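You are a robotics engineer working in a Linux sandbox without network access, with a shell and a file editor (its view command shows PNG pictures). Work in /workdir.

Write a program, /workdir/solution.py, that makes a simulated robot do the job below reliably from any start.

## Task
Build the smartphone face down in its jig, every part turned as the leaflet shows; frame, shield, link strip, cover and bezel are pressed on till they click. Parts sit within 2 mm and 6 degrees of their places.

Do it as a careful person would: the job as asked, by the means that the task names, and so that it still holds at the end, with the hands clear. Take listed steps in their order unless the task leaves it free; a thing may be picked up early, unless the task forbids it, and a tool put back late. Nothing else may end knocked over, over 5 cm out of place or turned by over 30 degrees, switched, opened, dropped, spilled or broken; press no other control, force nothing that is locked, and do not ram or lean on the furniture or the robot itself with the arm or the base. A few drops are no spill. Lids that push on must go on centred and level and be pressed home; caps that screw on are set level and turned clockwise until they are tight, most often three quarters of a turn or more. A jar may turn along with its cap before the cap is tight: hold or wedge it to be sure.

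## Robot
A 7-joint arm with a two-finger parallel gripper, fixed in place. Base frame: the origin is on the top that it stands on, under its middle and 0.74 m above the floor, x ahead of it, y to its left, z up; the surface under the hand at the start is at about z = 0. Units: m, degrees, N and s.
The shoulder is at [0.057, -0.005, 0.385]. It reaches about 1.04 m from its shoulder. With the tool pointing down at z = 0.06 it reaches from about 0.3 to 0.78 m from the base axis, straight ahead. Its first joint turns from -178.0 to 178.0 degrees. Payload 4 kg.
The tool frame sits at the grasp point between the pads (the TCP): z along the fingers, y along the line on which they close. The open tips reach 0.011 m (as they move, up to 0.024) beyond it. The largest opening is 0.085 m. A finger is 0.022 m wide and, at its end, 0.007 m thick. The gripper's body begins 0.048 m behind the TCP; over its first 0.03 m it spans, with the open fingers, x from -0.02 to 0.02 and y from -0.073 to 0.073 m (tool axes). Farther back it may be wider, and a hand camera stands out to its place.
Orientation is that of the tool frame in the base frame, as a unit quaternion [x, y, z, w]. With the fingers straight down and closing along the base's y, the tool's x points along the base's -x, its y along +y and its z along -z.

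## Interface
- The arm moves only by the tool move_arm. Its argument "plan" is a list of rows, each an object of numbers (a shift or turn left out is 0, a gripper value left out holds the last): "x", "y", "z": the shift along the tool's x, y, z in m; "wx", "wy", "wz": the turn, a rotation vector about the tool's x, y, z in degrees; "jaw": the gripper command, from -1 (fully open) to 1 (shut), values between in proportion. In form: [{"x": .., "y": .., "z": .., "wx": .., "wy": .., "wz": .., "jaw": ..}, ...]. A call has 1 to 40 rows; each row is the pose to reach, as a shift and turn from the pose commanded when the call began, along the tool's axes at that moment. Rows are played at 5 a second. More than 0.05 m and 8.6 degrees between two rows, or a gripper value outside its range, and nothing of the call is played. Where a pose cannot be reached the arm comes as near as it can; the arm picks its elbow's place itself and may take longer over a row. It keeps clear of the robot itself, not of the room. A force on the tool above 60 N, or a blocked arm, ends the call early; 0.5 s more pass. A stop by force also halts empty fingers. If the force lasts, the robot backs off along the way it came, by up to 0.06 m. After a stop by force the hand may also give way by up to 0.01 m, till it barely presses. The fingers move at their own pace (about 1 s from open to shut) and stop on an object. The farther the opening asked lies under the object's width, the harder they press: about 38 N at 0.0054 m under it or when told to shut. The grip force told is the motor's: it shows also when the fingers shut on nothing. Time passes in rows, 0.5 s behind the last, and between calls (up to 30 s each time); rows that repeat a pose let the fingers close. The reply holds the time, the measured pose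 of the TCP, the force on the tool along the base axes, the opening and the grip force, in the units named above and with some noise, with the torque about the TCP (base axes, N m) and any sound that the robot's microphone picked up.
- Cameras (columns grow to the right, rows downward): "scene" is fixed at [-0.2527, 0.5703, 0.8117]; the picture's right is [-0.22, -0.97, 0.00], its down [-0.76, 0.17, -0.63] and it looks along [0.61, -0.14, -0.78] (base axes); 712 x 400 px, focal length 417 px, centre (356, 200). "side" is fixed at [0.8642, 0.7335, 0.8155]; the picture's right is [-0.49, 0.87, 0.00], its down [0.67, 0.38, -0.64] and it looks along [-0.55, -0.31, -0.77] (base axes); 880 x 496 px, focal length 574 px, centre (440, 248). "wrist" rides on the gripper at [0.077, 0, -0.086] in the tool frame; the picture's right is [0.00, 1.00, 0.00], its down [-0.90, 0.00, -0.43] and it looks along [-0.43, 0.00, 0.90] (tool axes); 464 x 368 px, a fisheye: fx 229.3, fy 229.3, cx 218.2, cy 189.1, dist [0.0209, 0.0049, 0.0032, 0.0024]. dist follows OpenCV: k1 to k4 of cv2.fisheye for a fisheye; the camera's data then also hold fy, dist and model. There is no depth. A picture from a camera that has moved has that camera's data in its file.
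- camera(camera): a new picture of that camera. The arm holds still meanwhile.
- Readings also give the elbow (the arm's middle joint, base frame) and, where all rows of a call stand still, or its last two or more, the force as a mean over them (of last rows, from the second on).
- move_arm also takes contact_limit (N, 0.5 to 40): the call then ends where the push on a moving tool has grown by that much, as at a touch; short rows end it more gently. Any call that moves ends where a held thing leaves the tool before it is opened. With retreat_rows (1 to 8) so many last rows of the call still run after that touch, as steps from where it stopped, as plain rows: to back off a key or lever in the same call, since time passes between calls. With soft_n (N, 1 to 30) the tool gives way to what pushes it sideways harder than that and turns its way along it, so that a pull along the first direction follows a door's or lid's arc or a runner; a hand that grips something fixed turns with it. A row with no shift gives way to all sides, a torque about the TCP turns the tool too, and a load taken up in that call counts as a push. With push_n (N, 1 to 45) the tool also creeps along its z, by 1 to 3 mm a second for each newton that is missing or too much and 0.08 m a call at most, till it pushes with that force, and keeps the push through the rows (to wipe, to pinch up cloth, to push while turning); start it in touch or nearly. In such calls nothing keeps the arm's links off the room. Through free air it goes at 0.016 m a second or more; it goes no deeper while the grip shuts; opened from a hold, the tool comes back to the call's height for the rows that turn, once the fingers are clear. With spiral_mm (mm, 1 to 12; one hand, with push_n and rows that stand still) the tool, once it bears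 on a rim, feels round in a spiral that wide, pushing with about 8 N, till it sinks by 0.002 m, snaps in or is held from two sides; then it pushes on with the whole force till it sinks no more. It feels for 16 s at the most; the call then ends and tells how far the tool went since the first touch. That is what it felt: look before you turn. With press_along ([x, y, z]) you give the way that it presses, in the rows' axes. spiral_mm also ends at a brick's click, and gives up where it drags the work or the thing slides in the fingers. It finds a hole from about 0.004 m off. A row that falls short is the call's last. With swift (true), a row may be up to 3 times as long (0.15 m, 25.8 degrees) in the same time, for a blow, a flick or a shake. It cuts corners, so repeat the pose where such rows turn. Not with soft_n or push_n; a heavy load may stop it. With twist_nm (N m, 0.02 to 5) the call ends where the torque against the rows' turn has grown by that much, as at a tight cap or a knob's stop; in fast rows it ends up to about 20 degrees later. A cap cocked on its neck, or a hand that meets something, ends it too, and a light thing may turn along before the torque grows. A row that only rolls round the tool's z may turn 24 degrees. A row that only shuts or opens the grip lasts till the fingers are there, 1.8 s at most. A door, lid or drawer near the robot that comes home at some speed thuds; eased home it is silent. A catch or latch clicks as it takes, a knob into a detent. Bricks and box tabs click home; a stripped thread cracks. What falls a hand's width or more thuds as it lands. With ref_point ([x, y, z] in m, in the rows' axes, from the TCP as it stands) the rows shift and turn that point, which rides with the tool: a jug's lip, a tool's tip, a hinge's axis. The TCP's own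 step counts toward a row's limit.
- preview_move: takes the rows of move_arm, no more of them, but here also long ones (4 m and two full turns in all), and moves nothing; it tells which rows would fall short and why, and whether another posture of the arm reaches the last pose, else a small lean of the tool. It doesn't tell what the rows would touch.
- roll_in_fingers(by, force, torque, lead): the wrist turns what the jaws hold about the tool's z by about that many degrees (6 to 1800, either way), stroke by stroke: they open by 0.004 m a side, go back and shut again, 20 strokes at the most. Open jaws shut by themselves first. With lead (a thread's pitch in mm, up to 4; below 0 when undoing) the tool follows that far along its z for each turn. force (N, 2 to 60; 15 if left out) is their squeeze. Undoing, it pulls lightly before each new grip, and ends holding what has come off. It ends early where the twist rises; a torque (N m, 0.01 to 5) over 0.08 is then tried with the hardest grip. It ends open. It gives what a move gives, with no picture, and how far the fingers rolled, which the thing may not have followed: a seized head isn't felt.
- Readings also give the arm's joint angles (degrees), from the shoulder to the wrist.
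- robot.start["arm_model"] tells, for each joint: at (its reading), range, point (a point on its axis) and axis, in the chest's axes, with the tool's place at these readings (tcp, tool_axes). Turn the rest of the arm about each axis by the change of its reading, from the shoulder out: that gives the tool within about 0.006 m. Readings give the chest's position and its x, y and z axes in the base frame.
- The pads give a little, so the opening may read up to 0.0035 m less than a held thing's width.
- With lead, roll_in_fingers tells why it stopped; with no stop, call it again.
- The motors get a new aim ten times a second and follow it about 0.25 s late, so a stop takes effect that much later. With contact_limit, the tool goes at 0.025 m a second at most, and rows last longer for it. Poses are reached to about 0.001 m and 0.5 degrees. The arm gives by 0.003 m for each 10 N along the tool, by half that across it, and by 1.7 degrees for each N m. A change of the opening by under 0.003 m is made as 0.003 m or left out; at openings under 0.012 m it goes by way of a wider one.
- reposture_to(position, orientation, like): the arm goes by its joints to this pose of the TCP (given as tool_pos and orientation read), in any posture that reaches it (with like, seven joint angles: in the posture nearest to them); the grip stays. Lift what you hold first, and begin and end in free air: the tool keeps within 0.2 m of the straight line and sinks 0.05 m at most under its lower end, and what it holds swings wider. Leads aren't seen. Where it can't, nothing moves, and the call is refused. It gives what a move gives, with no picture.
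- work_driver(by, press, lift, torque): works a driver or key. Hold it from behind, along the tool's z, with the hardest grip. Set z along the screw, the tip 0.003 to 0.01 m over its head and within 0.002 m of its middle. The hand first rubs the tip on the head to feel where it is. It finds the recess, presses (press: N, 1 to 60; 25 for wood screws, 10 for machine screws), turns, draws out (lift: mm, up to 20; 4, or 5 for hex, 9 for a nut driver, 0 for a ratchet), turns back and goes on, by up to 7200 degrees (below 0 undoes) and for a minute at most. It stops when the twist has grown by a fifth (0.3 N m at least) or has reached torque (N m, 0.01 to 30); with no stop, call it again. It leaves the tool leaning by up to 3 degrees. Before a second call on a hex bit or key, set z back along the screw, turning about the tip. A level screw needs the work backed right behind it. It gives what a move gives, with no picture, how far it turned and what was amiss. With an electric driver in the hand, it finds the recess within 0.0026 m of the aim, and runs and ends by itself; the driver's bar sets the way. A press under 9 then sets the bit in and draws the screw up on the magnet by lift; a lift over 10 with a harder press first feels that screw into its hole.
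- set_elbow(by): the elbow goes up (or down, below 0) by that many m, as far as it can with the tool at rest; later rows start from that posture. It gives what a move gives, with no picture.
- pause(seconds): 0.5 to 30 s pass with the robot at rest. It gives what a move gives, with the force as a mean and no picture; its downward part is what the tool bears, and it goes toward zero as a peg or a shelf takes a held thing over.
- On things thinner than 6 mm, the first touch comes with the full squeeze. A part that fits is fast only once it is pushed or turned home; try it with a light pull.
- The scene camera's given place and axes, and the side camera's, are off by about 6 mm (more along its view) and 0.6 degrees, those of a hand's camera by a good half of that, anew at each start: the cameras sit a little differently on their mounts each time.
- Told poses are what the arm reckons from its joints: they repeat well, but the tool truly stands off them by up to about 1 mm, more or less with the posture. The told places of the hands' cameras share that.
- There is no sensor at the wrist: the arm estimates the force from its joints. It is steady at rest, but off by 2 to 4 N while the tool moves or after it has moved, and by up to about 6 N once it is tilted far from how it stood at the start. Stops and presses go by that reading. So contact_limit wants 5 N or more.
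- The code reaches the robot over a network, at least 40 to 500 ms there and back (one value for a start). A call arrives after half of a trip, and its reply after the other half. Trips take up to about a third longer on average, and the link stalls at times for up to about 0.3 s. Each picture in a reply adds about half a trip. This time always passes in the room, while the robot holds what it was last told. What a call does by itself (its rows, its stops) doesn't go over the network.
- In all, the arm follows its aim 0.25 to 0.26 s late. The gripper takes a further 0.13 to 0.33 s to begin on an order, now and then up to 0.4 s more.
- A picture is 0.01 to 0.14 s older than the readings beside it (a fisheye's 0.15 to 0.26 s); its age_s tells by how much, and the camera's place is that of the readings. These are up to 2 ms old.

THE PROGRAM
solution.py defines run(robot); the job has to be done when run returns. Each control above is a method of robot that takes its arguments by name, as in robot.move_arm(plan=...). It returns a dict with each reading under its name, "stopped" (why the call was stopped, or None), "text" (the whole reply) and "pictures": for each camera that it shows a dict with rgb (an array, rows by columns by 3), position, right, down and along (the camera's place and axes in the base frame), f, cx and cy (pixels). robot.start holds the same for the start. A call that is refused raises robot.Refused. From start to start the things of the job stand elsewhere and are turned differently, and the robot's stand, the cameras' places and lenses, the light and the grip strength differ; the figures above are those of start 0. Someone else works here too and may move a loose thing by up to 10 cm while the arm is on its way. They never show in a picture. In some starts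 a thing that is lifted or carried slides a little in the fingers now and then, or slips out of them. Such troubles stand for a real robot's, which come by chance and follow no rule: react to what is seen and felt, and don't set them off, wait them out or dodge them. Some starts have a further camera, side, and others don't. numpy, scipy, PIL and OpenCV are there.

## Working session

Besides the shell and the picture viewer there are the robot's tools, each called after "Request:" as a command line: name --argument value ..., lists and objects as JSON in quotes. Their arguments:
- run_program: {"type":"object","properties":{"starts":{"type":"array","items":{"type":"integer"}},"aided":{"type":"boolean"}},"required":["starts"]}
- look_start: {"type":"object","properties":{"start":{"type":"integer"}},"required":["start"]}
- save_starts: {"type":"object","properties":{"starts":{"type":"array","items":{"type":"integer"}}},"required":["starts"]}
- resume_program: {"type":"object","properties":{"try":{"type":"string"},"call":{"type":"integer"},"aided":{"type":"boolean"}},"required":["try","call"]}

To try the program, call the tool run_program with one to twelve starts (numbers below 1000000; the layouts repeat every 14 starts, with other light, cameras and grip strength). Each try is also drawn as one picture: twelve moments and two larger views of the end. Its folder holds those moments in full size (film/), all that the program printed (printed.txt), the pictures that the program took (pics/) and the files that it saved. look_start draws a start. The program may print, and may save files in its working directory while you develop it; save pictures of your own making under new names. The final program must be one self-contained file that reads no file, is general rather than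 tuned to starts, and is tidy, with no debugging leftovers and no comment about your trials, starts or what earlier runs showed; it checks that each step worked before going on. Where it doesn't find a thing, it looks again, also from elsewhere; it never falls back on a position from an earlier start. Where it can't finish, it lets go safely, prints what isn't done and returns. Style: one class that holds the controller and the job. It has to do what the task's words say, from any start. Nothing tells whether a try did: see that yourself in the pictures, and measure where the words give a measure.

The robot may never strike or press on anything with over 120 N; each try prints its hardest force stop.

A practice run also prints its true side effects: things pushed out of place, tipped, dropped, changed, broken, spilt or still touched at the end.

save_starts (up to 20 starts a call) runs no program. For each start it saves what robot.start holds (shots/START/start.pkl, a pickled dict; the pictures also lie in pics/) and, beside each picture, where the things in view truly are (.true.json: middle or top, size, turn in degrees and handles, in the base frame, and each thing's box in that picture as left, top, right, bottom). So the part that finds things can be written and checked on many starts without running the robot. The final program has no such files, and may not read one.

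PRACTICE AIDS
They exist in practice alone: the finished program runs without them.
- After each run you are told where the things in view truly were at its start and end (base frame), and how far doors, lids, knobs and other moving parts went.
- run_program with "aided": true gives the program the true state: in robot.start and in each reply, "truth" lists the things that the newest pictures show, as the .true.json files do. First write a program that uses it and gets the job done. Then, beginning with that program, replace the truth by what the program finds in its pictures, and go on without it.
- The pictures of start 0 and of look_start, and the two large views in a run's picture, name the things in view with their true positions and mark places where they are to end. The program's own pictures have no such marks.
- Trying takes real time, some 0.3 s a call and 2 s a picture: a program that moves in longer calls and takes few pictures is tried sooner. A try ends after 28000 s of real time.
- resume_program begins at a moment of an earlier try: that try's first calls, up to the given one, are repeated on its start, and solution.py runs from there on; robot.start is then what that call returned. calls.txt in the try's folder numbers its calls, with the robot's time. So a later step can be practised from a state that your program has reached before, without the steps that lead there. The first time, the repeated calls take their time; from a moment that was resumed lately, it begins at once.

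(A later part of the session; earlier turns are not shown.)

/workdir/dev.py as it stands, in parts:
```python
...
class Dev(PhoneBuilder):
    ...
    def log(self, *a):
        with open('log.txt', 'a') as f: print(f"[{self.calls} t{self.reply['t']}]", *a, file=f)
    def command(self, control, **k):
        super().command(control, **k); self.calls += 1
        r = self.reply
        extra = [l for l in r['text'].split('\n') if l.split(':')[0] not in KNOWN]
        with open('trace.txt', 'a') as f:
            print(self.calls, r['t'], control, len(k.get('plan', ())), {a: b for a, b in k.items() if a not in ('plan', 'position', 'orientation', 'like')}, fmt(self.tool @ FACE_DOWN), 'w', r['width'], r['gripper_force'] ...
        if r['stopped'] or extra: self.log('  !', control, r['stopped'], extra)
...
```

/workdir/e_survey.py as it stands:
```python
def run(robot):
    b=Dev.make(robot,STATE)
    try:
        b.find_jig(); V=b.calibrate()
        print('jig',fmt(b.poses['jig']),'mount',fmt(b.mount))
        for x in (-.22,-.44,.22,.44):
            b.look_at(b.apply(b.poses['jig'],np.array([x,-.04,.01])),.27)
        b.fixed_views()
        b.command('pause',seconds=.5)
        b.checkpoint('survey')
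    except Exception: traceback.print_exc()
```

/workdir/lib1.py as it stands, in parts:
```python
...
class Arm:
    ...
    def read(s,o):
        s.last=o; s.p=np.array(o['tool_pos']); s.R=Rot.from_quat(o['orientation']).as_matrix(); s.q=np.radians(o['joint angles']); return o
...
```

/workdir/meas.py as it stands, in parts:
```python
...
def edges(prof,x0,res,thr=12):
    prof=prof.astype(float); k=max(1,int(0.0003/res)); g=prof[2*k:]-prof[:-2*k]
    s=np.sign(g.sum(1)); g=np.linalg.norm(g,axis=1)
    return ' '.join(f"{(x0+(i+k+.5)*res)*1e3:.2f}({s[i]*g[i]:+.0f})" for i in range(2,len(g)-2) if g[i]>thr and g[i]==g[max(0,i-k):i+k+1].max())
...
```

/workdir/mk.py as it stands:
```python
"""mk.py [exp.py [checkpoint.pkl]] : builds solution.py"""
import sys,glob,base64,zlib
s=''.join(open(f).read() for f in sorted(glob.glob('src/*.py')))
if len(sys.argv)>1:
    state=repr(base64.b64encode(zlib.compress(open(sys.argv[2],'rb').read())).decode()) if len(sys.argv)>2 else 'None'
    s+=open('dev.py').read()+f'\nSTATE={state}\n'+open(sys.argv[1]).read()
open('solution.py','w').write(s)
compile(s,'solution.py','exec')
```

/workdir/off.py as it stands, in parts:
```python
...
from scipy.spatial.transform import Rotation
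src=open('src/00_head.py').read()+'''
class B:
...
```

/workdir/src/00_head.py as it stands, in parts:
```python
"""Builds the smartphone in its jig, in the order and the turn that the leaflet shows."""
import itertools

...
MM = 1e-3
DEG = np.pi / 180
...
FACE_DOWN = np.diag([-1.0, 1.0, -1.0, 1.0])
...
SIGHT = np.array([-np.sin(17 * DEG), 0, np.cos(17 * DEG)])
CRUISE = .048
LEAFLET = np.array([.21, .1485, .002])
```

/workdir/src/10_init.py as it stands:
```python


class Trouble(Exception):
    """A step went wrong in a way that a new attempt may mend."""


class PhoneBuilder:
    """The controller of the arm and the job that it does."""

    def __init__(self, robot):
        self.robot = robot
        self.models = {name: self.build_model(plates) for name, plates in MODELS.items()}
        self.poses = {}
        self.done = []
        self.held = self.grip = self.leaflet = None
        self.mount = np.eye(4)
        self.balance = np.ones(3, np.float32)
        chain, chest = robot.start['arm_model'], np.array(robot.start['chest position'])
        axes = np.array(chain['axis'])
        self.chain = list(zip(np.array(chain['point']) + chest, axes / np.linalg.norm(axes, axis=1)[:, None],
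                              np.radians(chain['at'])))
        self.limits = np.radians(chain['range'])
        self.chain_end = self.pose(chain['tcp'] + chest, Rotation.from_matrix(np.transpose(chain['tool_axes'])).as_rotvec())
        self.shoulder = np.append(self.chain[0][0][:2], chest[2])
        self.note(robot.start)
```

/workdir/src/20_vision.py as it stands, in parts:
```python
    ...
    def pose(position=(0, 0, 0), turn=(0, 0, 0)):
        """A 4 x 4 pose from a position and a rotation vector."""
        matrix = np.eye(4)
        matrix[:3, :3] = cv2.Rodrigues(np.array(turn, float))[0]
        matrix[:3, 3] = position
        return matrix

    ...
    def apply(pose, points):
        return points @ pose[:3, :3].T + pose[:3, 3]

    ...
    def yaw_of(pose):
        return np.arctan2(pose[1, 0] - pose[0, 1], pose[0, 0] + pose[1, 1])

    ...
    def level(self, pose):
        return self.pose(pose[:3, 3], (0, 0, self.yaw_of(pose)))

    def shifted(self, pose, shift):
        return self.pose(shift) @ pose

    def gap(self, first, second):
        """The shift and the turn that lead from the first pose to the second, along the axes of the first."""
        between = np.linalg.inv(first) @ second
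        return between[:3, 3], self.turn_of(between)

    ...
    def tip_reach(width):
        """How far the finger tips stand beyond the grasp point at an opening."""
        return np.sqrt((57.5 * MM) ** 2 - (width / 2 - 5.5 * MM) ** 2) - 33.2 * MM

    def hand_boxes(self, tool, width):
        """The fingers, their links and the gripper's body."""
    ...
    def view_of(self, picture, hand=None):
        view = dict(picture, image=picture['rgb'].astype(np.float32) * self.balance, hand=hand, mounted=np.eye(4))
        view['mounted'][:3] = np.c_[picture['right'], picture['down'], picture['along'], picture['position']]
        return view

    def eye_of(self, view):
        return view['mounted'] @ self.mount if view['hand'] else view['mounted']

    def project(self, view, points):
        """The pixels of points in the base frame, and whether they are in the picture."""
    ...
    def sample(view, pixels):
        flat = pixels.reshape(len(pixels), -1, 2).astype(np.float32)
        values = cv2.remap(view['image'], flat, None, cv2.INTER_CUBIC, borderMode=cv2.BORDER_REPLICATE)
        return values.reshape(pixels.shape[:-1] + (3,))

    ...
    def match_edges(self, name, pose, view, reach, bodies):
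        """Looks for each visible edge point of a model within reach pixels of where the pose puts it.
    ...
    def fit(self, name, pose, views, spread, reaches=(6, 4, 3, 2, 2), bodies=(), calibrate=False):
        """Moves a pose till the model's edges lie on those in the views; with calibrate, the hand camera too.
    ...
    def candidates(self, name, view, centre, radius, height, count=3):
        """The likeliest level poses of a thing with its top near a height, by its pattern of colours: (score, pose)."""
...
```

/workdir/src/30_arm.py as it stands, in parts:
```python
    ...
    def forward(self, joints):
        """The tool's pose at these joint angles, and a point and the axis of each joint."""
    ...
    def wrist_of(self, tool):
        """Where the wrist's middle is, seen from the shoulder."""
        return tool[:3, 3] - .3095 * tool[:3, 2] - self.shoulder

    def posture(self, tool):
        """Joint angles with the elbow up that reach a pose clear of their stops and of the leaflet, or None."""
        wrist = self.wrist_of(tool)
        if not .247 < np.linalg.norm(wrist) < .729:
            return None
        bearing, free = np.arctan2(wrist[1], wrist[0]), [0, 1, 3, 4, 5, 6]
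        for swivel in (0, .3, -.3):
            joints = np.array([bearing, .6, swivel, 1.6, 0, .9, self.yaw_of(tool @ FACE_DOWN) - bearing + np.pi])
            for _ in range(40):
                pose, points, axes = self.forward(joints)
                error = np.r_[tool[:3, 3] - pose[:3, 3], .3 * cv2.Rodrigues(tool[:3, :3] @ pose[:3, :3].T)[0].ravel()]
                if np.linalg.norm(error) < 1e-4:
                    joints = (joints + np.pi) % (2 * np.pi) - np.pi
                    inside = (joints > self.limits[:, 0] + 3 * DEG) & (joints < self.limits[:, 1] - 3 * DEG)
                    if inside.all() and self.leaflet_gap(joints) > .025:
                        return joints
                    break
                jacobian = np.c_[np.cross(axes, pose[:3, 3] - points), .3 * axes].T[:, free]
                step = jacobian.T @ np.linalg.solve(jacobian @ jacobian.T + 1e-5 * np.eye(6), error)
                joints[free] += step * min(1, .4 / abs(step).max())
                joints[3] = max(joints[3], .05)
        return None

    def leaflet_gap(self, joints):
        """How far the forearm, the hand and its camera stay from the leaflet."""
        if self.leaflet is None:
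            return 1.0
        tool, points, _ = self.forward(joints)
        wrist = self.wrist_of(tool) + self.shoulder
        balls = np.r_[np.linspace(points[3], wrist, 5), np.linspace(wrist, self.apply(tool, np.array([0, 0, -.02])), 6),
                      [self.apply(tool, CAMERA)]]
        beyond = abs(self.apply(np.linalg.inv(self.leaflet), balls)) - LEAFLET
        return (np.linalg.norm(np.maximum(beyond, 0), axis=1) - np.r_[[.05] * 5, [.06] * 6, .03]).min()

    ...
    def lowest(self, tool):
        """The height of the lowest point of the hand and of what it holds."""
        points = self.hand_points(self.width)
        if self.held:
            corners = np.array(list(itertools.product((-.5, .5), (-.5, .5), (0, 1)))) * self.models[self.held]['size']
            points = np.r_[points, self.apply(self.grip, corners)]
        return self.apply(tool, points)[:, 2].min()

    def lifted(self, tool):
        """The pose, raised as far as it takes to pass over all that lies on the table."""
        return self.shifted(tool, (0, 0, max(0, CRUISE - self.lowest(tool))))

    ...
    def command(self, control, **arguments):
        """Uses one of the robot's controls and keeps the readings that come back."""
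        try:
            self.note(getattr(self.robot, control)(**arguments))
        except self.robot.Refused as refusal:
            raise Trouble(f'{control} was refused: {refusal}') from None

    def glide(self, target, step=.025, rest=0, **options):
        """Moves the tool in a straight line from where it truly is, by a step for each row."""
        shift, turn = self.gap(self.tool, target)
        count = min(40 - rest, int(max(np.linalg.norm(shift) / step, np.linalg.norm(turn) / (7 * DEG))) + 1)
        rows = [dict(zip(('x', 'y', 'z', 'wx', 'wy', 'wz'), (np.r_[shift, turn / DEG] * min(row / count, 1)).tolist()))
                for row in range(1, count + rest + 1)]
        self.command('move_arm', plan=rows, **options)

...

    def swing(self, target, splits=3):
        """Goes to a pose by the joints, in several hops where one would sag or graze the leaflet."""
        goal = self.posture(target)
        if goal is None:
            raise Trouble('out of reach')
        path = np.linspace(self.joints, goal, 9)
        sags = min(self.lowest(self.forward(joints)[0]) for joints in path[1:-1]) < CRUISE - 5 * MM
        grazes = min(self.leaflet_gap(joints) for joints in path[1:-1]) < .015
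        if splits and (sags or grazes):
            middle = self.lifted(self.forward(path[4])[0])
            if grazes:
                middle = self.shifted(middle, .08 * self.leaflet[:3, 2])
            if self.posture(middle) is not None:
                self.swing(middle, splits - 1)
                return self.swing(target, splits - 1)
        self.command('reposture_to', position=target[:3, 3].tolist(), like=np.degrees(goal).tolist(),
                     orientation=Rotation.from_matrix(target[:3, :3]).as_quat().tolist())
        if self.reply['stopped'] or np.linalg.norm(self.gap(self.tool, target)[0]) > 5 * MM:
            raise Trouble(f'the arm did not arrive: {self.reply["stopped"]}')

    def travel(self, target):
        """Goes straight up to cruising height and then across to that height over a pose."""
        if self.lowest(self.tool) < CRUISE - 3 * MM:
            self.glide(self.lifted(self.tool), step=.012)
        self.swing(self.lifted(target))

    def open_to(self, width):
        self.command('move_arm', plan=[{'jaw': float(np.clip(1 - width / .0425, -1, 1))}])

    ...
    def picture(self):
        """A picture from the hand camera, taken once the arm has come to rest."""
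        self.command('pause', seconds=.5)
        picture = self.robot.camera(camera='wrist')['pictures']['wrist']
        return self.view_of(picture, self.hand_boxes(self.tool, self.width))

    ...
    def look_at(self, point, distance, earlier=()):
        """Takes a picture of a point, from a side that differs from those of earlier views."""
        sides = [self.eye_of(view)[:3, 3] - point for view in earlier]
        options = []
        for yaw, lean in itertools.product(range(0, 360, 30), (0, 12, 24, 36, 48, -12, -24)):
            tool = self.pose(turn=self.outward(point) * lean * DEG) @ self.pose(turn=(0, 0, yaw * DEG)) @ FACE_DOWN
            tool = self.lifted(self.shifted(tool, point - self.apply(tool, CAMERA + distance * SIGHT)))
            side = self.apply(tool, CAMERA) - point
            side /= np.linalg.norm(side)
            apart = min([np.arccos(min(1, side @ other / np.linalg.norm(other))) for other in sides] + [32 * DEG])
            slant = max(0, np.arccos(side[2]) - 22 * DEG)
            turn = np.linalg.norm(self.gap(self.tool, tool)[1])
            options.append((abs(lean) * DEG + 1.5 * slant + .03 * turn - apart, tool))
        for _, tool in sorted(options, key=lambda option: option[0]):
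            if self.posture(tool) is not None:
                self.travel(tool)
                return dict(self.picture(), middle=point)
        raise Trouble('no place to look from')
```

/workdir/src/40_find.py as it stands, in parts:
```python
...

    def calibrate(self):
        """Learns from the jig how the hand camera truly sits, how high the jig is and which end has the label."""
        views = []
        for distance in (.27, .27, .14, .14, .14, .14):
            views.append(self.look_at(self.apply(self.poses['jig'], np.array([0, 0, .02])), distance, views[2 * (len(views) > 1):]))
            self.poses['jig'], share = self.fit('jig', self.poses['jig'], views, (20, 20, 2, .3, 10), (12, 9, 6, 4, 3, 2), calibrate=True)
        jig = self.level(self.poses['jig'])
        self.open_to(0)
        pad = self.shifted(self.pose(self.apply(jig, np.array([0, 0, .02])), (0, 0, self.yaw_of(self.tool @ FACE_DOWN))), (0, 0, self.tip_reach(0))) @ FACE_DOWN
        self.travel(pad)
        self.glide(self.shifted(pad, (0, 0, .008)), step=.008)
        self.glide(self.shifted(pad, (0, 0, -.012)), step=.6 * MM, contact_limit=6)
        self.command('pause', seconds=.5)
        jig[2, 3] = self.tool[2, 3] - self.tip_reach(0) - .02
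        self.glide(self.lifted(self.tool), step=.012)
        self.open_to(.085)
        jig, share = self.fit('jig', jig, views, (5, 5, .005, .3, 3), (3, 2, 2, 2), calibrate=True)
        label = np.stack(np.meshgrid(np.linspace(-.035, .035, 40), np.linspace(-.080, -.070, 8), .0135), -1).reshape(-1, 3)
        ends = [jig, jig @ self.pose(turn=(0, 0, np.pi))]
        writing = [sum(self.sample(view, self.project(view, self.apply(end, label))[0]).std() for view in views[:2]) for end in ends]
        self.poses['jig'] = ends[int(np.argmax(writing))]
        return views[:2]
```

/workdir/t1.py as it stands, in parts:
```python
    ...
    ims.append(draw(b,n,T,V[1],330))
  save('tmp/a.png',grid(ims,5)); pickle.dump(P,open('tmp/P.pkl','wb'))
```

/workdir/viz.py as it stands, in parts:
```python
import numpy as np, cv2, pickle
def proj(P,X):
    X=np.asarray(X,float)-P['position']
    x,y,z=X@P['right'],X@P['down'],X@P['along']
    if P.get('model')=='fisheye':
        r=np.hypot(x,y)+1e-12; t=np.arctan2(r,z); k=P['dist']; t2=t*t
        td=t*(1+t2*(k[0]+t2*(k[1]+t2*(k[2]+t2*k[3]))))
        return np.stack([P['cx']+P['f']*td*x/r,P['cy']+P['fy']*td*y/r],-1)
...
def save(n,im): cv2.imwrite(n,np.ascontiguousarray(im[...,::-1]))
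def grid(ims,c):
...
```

View /workdir/runs/007_start0/film.png

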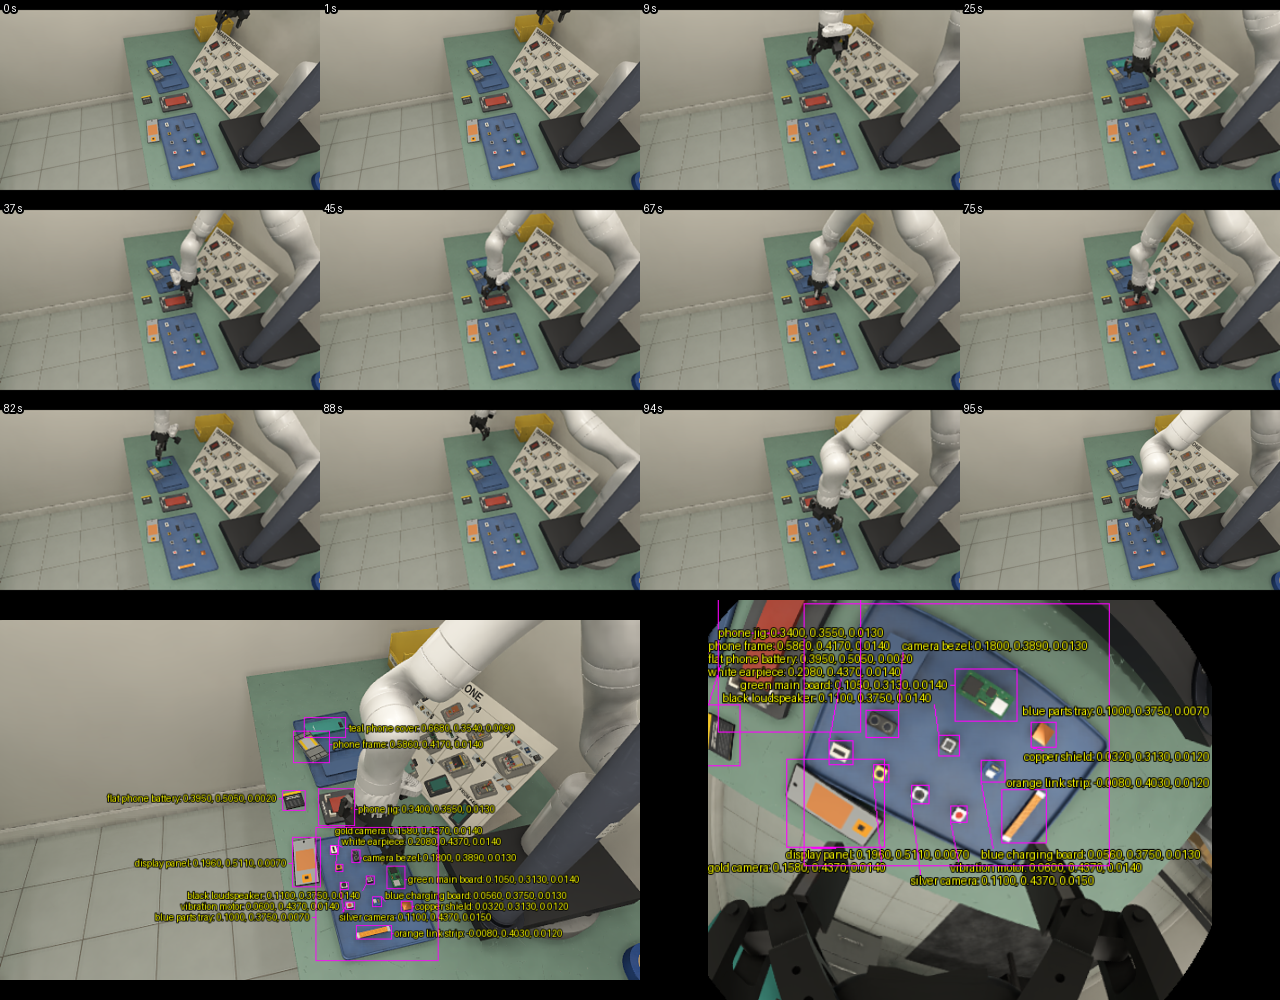

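```bash
cd /workdir; cat > off2.py <<'E'
import pickle,glob,json,numpy as np,cv2,time,sys,os
os.chdir('/workdir')
exec(compile(''.join(open(f).read() for f in sorted(glob.glob('src/*.py'))),'src','exec'))
from viz import save,grid
from truth import truth
class R0:
    class Refused(Exception): pass
    def __init__(s,n=0): s.start=pickle.load(open(f'shots/{n}/start.pkl','rb'))
def new(n=0): return PhoneBuilder(R0(n))
def rd(run): return sorted(glob.glob(f'runs/{int(run):03d}_*'))[0]
def raw(run,i): return pickle.load(open(f'{rd(run)}/v{i:04d}.pkl','rb'))
def ids(run): return [int(f[-8:-4]) for f in sorted(glob.glob(f'{rd(run)}/v*.pkl'))]
def lv(b,run,i,state=False):
    o=raw(run,i)
    if state: b.mount,b.poses,b.held,b.grip,b.done=o['mount'],dict(o['poses']),o['held'],o['grip'],o['done']; b.tool=o['tool']; b.width=o['width']
    v=b.view_of(o['picture'],b.hand_boxes(o['tool'],o['width']) if o['hand'] else None); v['id']=i; v['tool']=o['tool']
    return v
def fmt(T): return f"{np.round(T[:3,3]*1e3,2).tolist()} {Rotation.from_matrix(T[:3,:3]).as_euler('ZYX',degrees=True).round(1).tolist()}"
def draw(b,name,T,v,scale=4,pad=14,bodies=()):
    pts,g,f,w,t=b.match_edges(name,T,v,2,bodies)
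    allp=b.project(v,b.apply(T,b.models[name]['points']))[0]
    lo=np.maximum(allp.min(0)-pad,0).astype(int); hi=np.minimum(allp.max(0)+pad,v['rgb'].shape[1::-1]).astype(int)
    if (hi<=lo).any(): return np.zeros((10,10,3),np.uint8)
    if scale>20: scale=scale/(hi-lo).max()
    im=cv2.resize(v['rgb'][lo[1]:hi[1],lo[0]:hi[0]],None,fx=scale,fy=scale,interpolation=cv2.INTER_CUBIC)
    for u,ff,ww in zip(b.project(v,pts)[0],f,w):
        c=(0,255,0) if abs(ff)<.8 and ww>.1 else (255,0,255)
        cv2.circle(im,tuple(np.round(((u-lo+.5)*scale-.5)*16).astype(int)),14,c,-1,cv2.LINE_AA,4)
    return im
E
python3 - <<'E'
import os; os.chdir('/workdir')
s=open('src/40_find.py').read()
i=s.index("    def calibrate")
s=s[:i]+'''    def calibrate(self):
        """Learns from the jig how the hand camera truly sits, how high the jig is and which end has the label."""
        jig, views, sightings = self.poses['jig'], [], []
        for distance in (.25, .25, .14, .14, .14, .14):
            views.append(self.look_at(self.apply(jig, PAD), distance, views[2 * (len(views) > 1):]))
            jig = self.candidates('jig', views[-1], jig[:3, 3], .12, .018, 1)[0][1]
            sightings.append(self.fit('jig', jig, views[-1:], (20, 20, 10, 2, 10), (10, 8, 6, 4, 3, 2)))
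        self.poses['jig'] = jig = self.level(sightings[-1][0])
        self.solve_mount(views, sightings)
        jig = self.poses['jig']
        self.open_to(0)
        pad = self.pose(self.apply(jig, PAD) + (0, 0, self.tip_reach(0))) @ self.pose(turn=(0, 0, self.yaw_of(self.tool @ FACE_DOWN))) @ FACE_DOWN
        self.travel(pad)
        self.glide(self.shifted(pad, (0, 0, .008)), step=.008)
        self.glide(self.shifted(pad, (0, 0, -.012)), step=.6 * MM, contact_limit=6)
        self.command('pause', seconds=.5)
        jig[2, 3] = self.tool[2, 3] - self.tip_reach(0) - PAD[2]
        self.glide(self.lifted(self.tool), step=.012)
        self.open_to(.085)
        jig, share = self.fit('jig', self.level(jig), views, (5, 5, .005, .3, 3), (5, 4, 3, 2, 2), calibrate=True)
        label = np.stack(np.meshgrid(np.linspace(-.035, .035, 40), np.linspace(-.080, -.070, 8), .0135), -1).reshape(-1, 3)
        ends = [jig, jig @ self.pose(turn=(0, 0, np.pi))]
        writing = [sum(self.sample(view, self.project(view, self.apply(end, label))[0]).std() for view in views[:2]) for end in ends]
        self.poses['jig'] = ends[int(np.argmax(writing))]
        return views[:2]

    def solve_mount(self, views, sightings):
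        """Shifts the hand camera so that all its sightings of the jig agree, and then fits both to the edges."""
        rows = [np.c_[np.eye(3), -self.eye_of(view)[:3, :3]] for view in views] + [np.eye(6)[2:3], .05 * np.eye(6)[3:]]
        places = [pose[:3, 3] for pose, _ in sightings] + [np.zeros(4)]
        solution = np.linalg.lstsq(np.vstack(rows), np.concatenate(places), rcond=None)[0]
        self.mount = self.mount @ self.pose(solution[3:])
        self.poses['jig'][:3, 3] = solution[:3]
        self.poses['jig'], share = self.fit('jig', self.poses['jig'], views, (5, 5, 1, .3, 3), (6, 5, 4, 3, 2, 2), calibrate=True)
        return share
'''
open('src/40_find.py','w').write(s)
s=open('src/00_head.py').read()
s=s.replace("CRUISE = .048","PAD = np.array([0, 0, .02])\nCRUISE = .048")
open('src/00_head.py','w').write(s)
from off2 import *
b=new(); V=[lv(b,7,i) for i in (11,14,17,20,23,26)]
S=[]
for v in V:
    j=b.candidates('jig',v,(.33,.35),.12,.018,1)[0][1]; S.append(b.fit('jig',j,[v],(20,20,10,2,10),(10,8,6,4,3,2))); print(fmt(S[-1][0]),S[-1][1])
b.poses['jig']=b.level(S[-1][0]); print(b.solve_mount(V,S),fmt(b.poses['jig']),fmt(b.mount))
j=b.poses['jig']; j[2,3]=.0003
j,s=b.fit('jig',b.level(j),V,(5,5,.005,.3,3),(5,4,3,2,2),calibrate=True); print(s,fmt(j),fmt(b.mount))
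for v in V: 
    T,s=b.fit('jig',j,[v],(2,2,2,1,1),(2,2)); print(fmt(T),s)
save('tmp/a.png',grid([draw(b,'jig',j,v,500) for v in V],3))
E
```

```text
[332.23, 350.72, 6.56] [-0.4, -0.1, -0.2] 0.9516865787073282
[348.16, 357.94, 3.02] [-0.4, 1.6, 1.9] 0.8312240483317043
[348.1, 356.71, 6.55] [-0.3, -0.5, -0.1] 0.9035487414122925
[334.93, 362.19, 6.36] [-0.3, -0.1, 1.1] 0.9147384740608356
[336.89, 348.36, 6.13] [-0.3, 0.4, -0.2] 0.937884416254276
[341.14, 347.62, 6.29] [-0.3, 0.1, -0.5] 0.9011482363759349
0.8882872580177168 [339.97, 355.93, 0.2] [0.2, -0.1, 0.1] [4.76, 1.74, 8.02] [-0.5, 0.2, -0.5]
0.8881749991059553 [339.97, 355.93, 0.3] [0.2, -0.1, 0.1] [4.76, 1.78, 7.93] [-0.5, 0.2, -0.5]
[339.83, 356.08, 0.94] [0.1, -0.5, -0.1] 0.9520574918978709
[339.61, 356.51, -0.46] [0.2, 0.7, 1.1] 0.7530326154303776
[339.95, 355.77, 0.37] [0.2, -0.1, 0.2] 0.904299541294357
[339.9, 355.87, 0.24] [0.2, -0.1, 0.6] 0.9143912572956037
[339.99, 356.1, 0.24] [0.2, -0.1, 0.1] 0.9375573620098083
[340.03, 355.88, 0.34] [0.2, -0.2, -0.1] 0.9060200256967271
```

View /workdir/tmp/a.png

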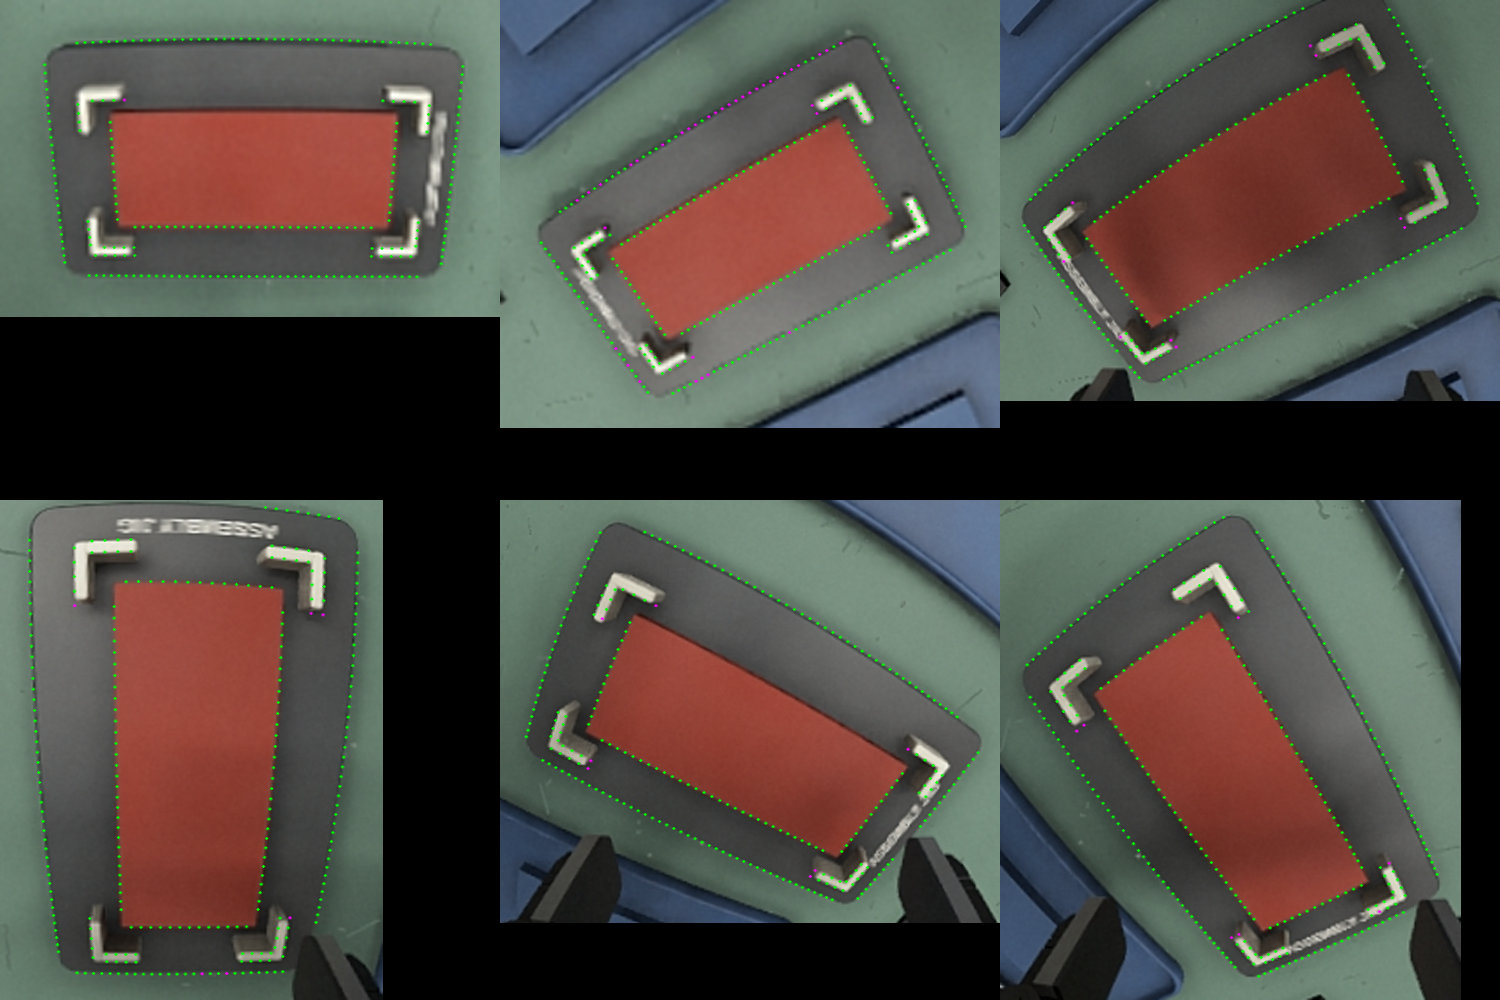

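```bash
cd /workdir; python3 - <<'E'
s=open('src/30_arm.py').read()
i=s.index("    def posture("); j=s.index("    def leaflet_gap")
s=s[:i]+'''    def postures(self, tool):
        """Joint angles with the elbow up that reach a pose clear of their stops and of the leaflet, best first."""
        wrist = self.wrist_of(tool)
        if not .247 < np.linalg.norm(wrist) < .729:
            return
        bearing, free = np.arctan2(wrist[1], wrist[0]), [0, 1, 3, 4, 5, 6]
        for swivel in np.array([0, -.3, .3, -.6, -.9]) * (1 if bearing > 0 else -1):
            joints = np.array([bearing, .6, swivel, 1.6, 0, .9, self.yaw_of(tool @ FACE_DOWN) - bearing + np.pi])
            for _ in range(40):
                pose, points, axes = self.forward(joints)
                error = np.r_[tool[:3, 3] - pose[:3, 3], .3 * cv2.Rodrigues(tool[:3, :3] @ pose[:3, :3].T)[0].ravel()]
                if np.linalg.norm(error) < 1e-4:
                    joints = (joints + np.pi) % (2 * np.pi) - np.pi
                    inside = (joints > self.limits[:, 0] + 3 * DEG) & (joints < self.limits[:, 1] - 3 * DEG)
                    if inside.all() and self.leaflet_gap(joints) > .025:
                        yield joints
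                    break
                jacobian = np.c_[np.cross(axes, pose[:3, 3] - points), .3 * axes].T[:, free]
                step = jacobian.T @ np.linalg.solve(jacobian @ jacobian.T + 1e-5 * np.eye(6), error)
                joints[free] += step * min(1, .4 / abs(step).max())
                joints[3] = max(joints[3], .05)

    def reaches(self, tool):
        return next(self.postures(tool), None) is not None

'''+s[j:]
i=s.index("    def swing("); j=s.index("    def travel")
s=s[:i]+'''    def swing(self, target, splits=3):
        """Goes to a pose by the joints, in several hops where one would sag or graze the leaflet."""
        for goal in self.postures(target):
            path = np.linspace(self.joints, goal, 9)[1:-1]
            sags = min(self.lowest(self.forward(joints)[0]) for joints in path) < CRUISE - 5 * MM
            grazes = min(self.leaflet_gap(joints) for joints in path) < .015
            middle = self.lifted(self.forward(path[3])[0])
            if grazes:
                middle = self.shifted(middle, .08 * self.leaflet[:3, 2])
            if splits and (sags or grazes) and self.reaches(middle):
                self.swing(middle, splits - 1)
                return self.swing(target, splits - 1)
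            try:
                self.command('reposture_to', position=target[:3, 3].tolist(), like=np.degrees(goal).tolist(),
                             orientation=Rotation.from_matrix(target[:3, :3]).as_quat().tolist())
            except OutOfReach:
                continue
            if self.reply['stopped'] or np.linalg.norm(self.gap(self.tool, target)[0]) > 5 * MM:
                raise Trouble(f'the arm did not arrive: {self.reply["stopped"]}')
            return
        raise OutOfReach('the arm finds no way there')

'''+s[j:]
s=s.replace("raise Trouble(f'{control} was refused","raise OutOfReach(f'{control} was refused")
s=s.replace('''            if self.posture(tool) is not None:
                self.travel(tool)
                return dict(self.picture(), middle=point)
        raise Trouble('no place to look from')''','''            with contextlib.suppress(OutOfReach):
                self.travel(tool)
                return dict(self.picture(), middle=point)
        raise OutOfReach('no place to look from')''')
open('src/30_arm.py','w').write(s)
s=open('src/10_init.py').read()
s=s.replace('''class PhoneBuilder''','''class OutOfReach(Trouble):
    """The arm cannot get to a pose."""


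class PhoneBuilder''')
open('src/10_init.py','w').write(s)
s=open('src/00_head.py').read()
s=s.replace("import itertools","import contextlib\nimport itertools")
open('src/00_head.py','w').write(s)
s=open('dev.py').read()
s=s.replace("        super().command(control, **k); self.calls += 1\n","""        try: super().command(control, **k)
        except OutOfReach as e: self.log('  refused', e, k.get('position'), np.round(k.get('like', 0))); raise
        self.calls += 1
""")
open('dev.py','w').write(s)
E
python3 - <<'E'
import os; os.chdir('/workdir')
from off2 import *
b=new()
T=b.pose((-.1,.39,.18))@b.pose(turn=(0,0,2))@FACE_DOWN
for q in b.postures(T): print(np.degrees(q).round(), b.forward(q)[1][3].round(3))
E
python3 mk.py e_survey.py
```

```text
[100.  34. -17. 109.  15.  39. 168.] [0.024 0.234 0.733]
[ 124.   33.   17.  110.  -15.   39. -163.] [-0.066  0.196  0.735]
[ 89.  38. -34. 108.  31.  43. 154.] [0.072 0.257 0.717]
[ 79.  45. -52. 108.  46.  51. 140.] [0.123 0.287 0.686]
```

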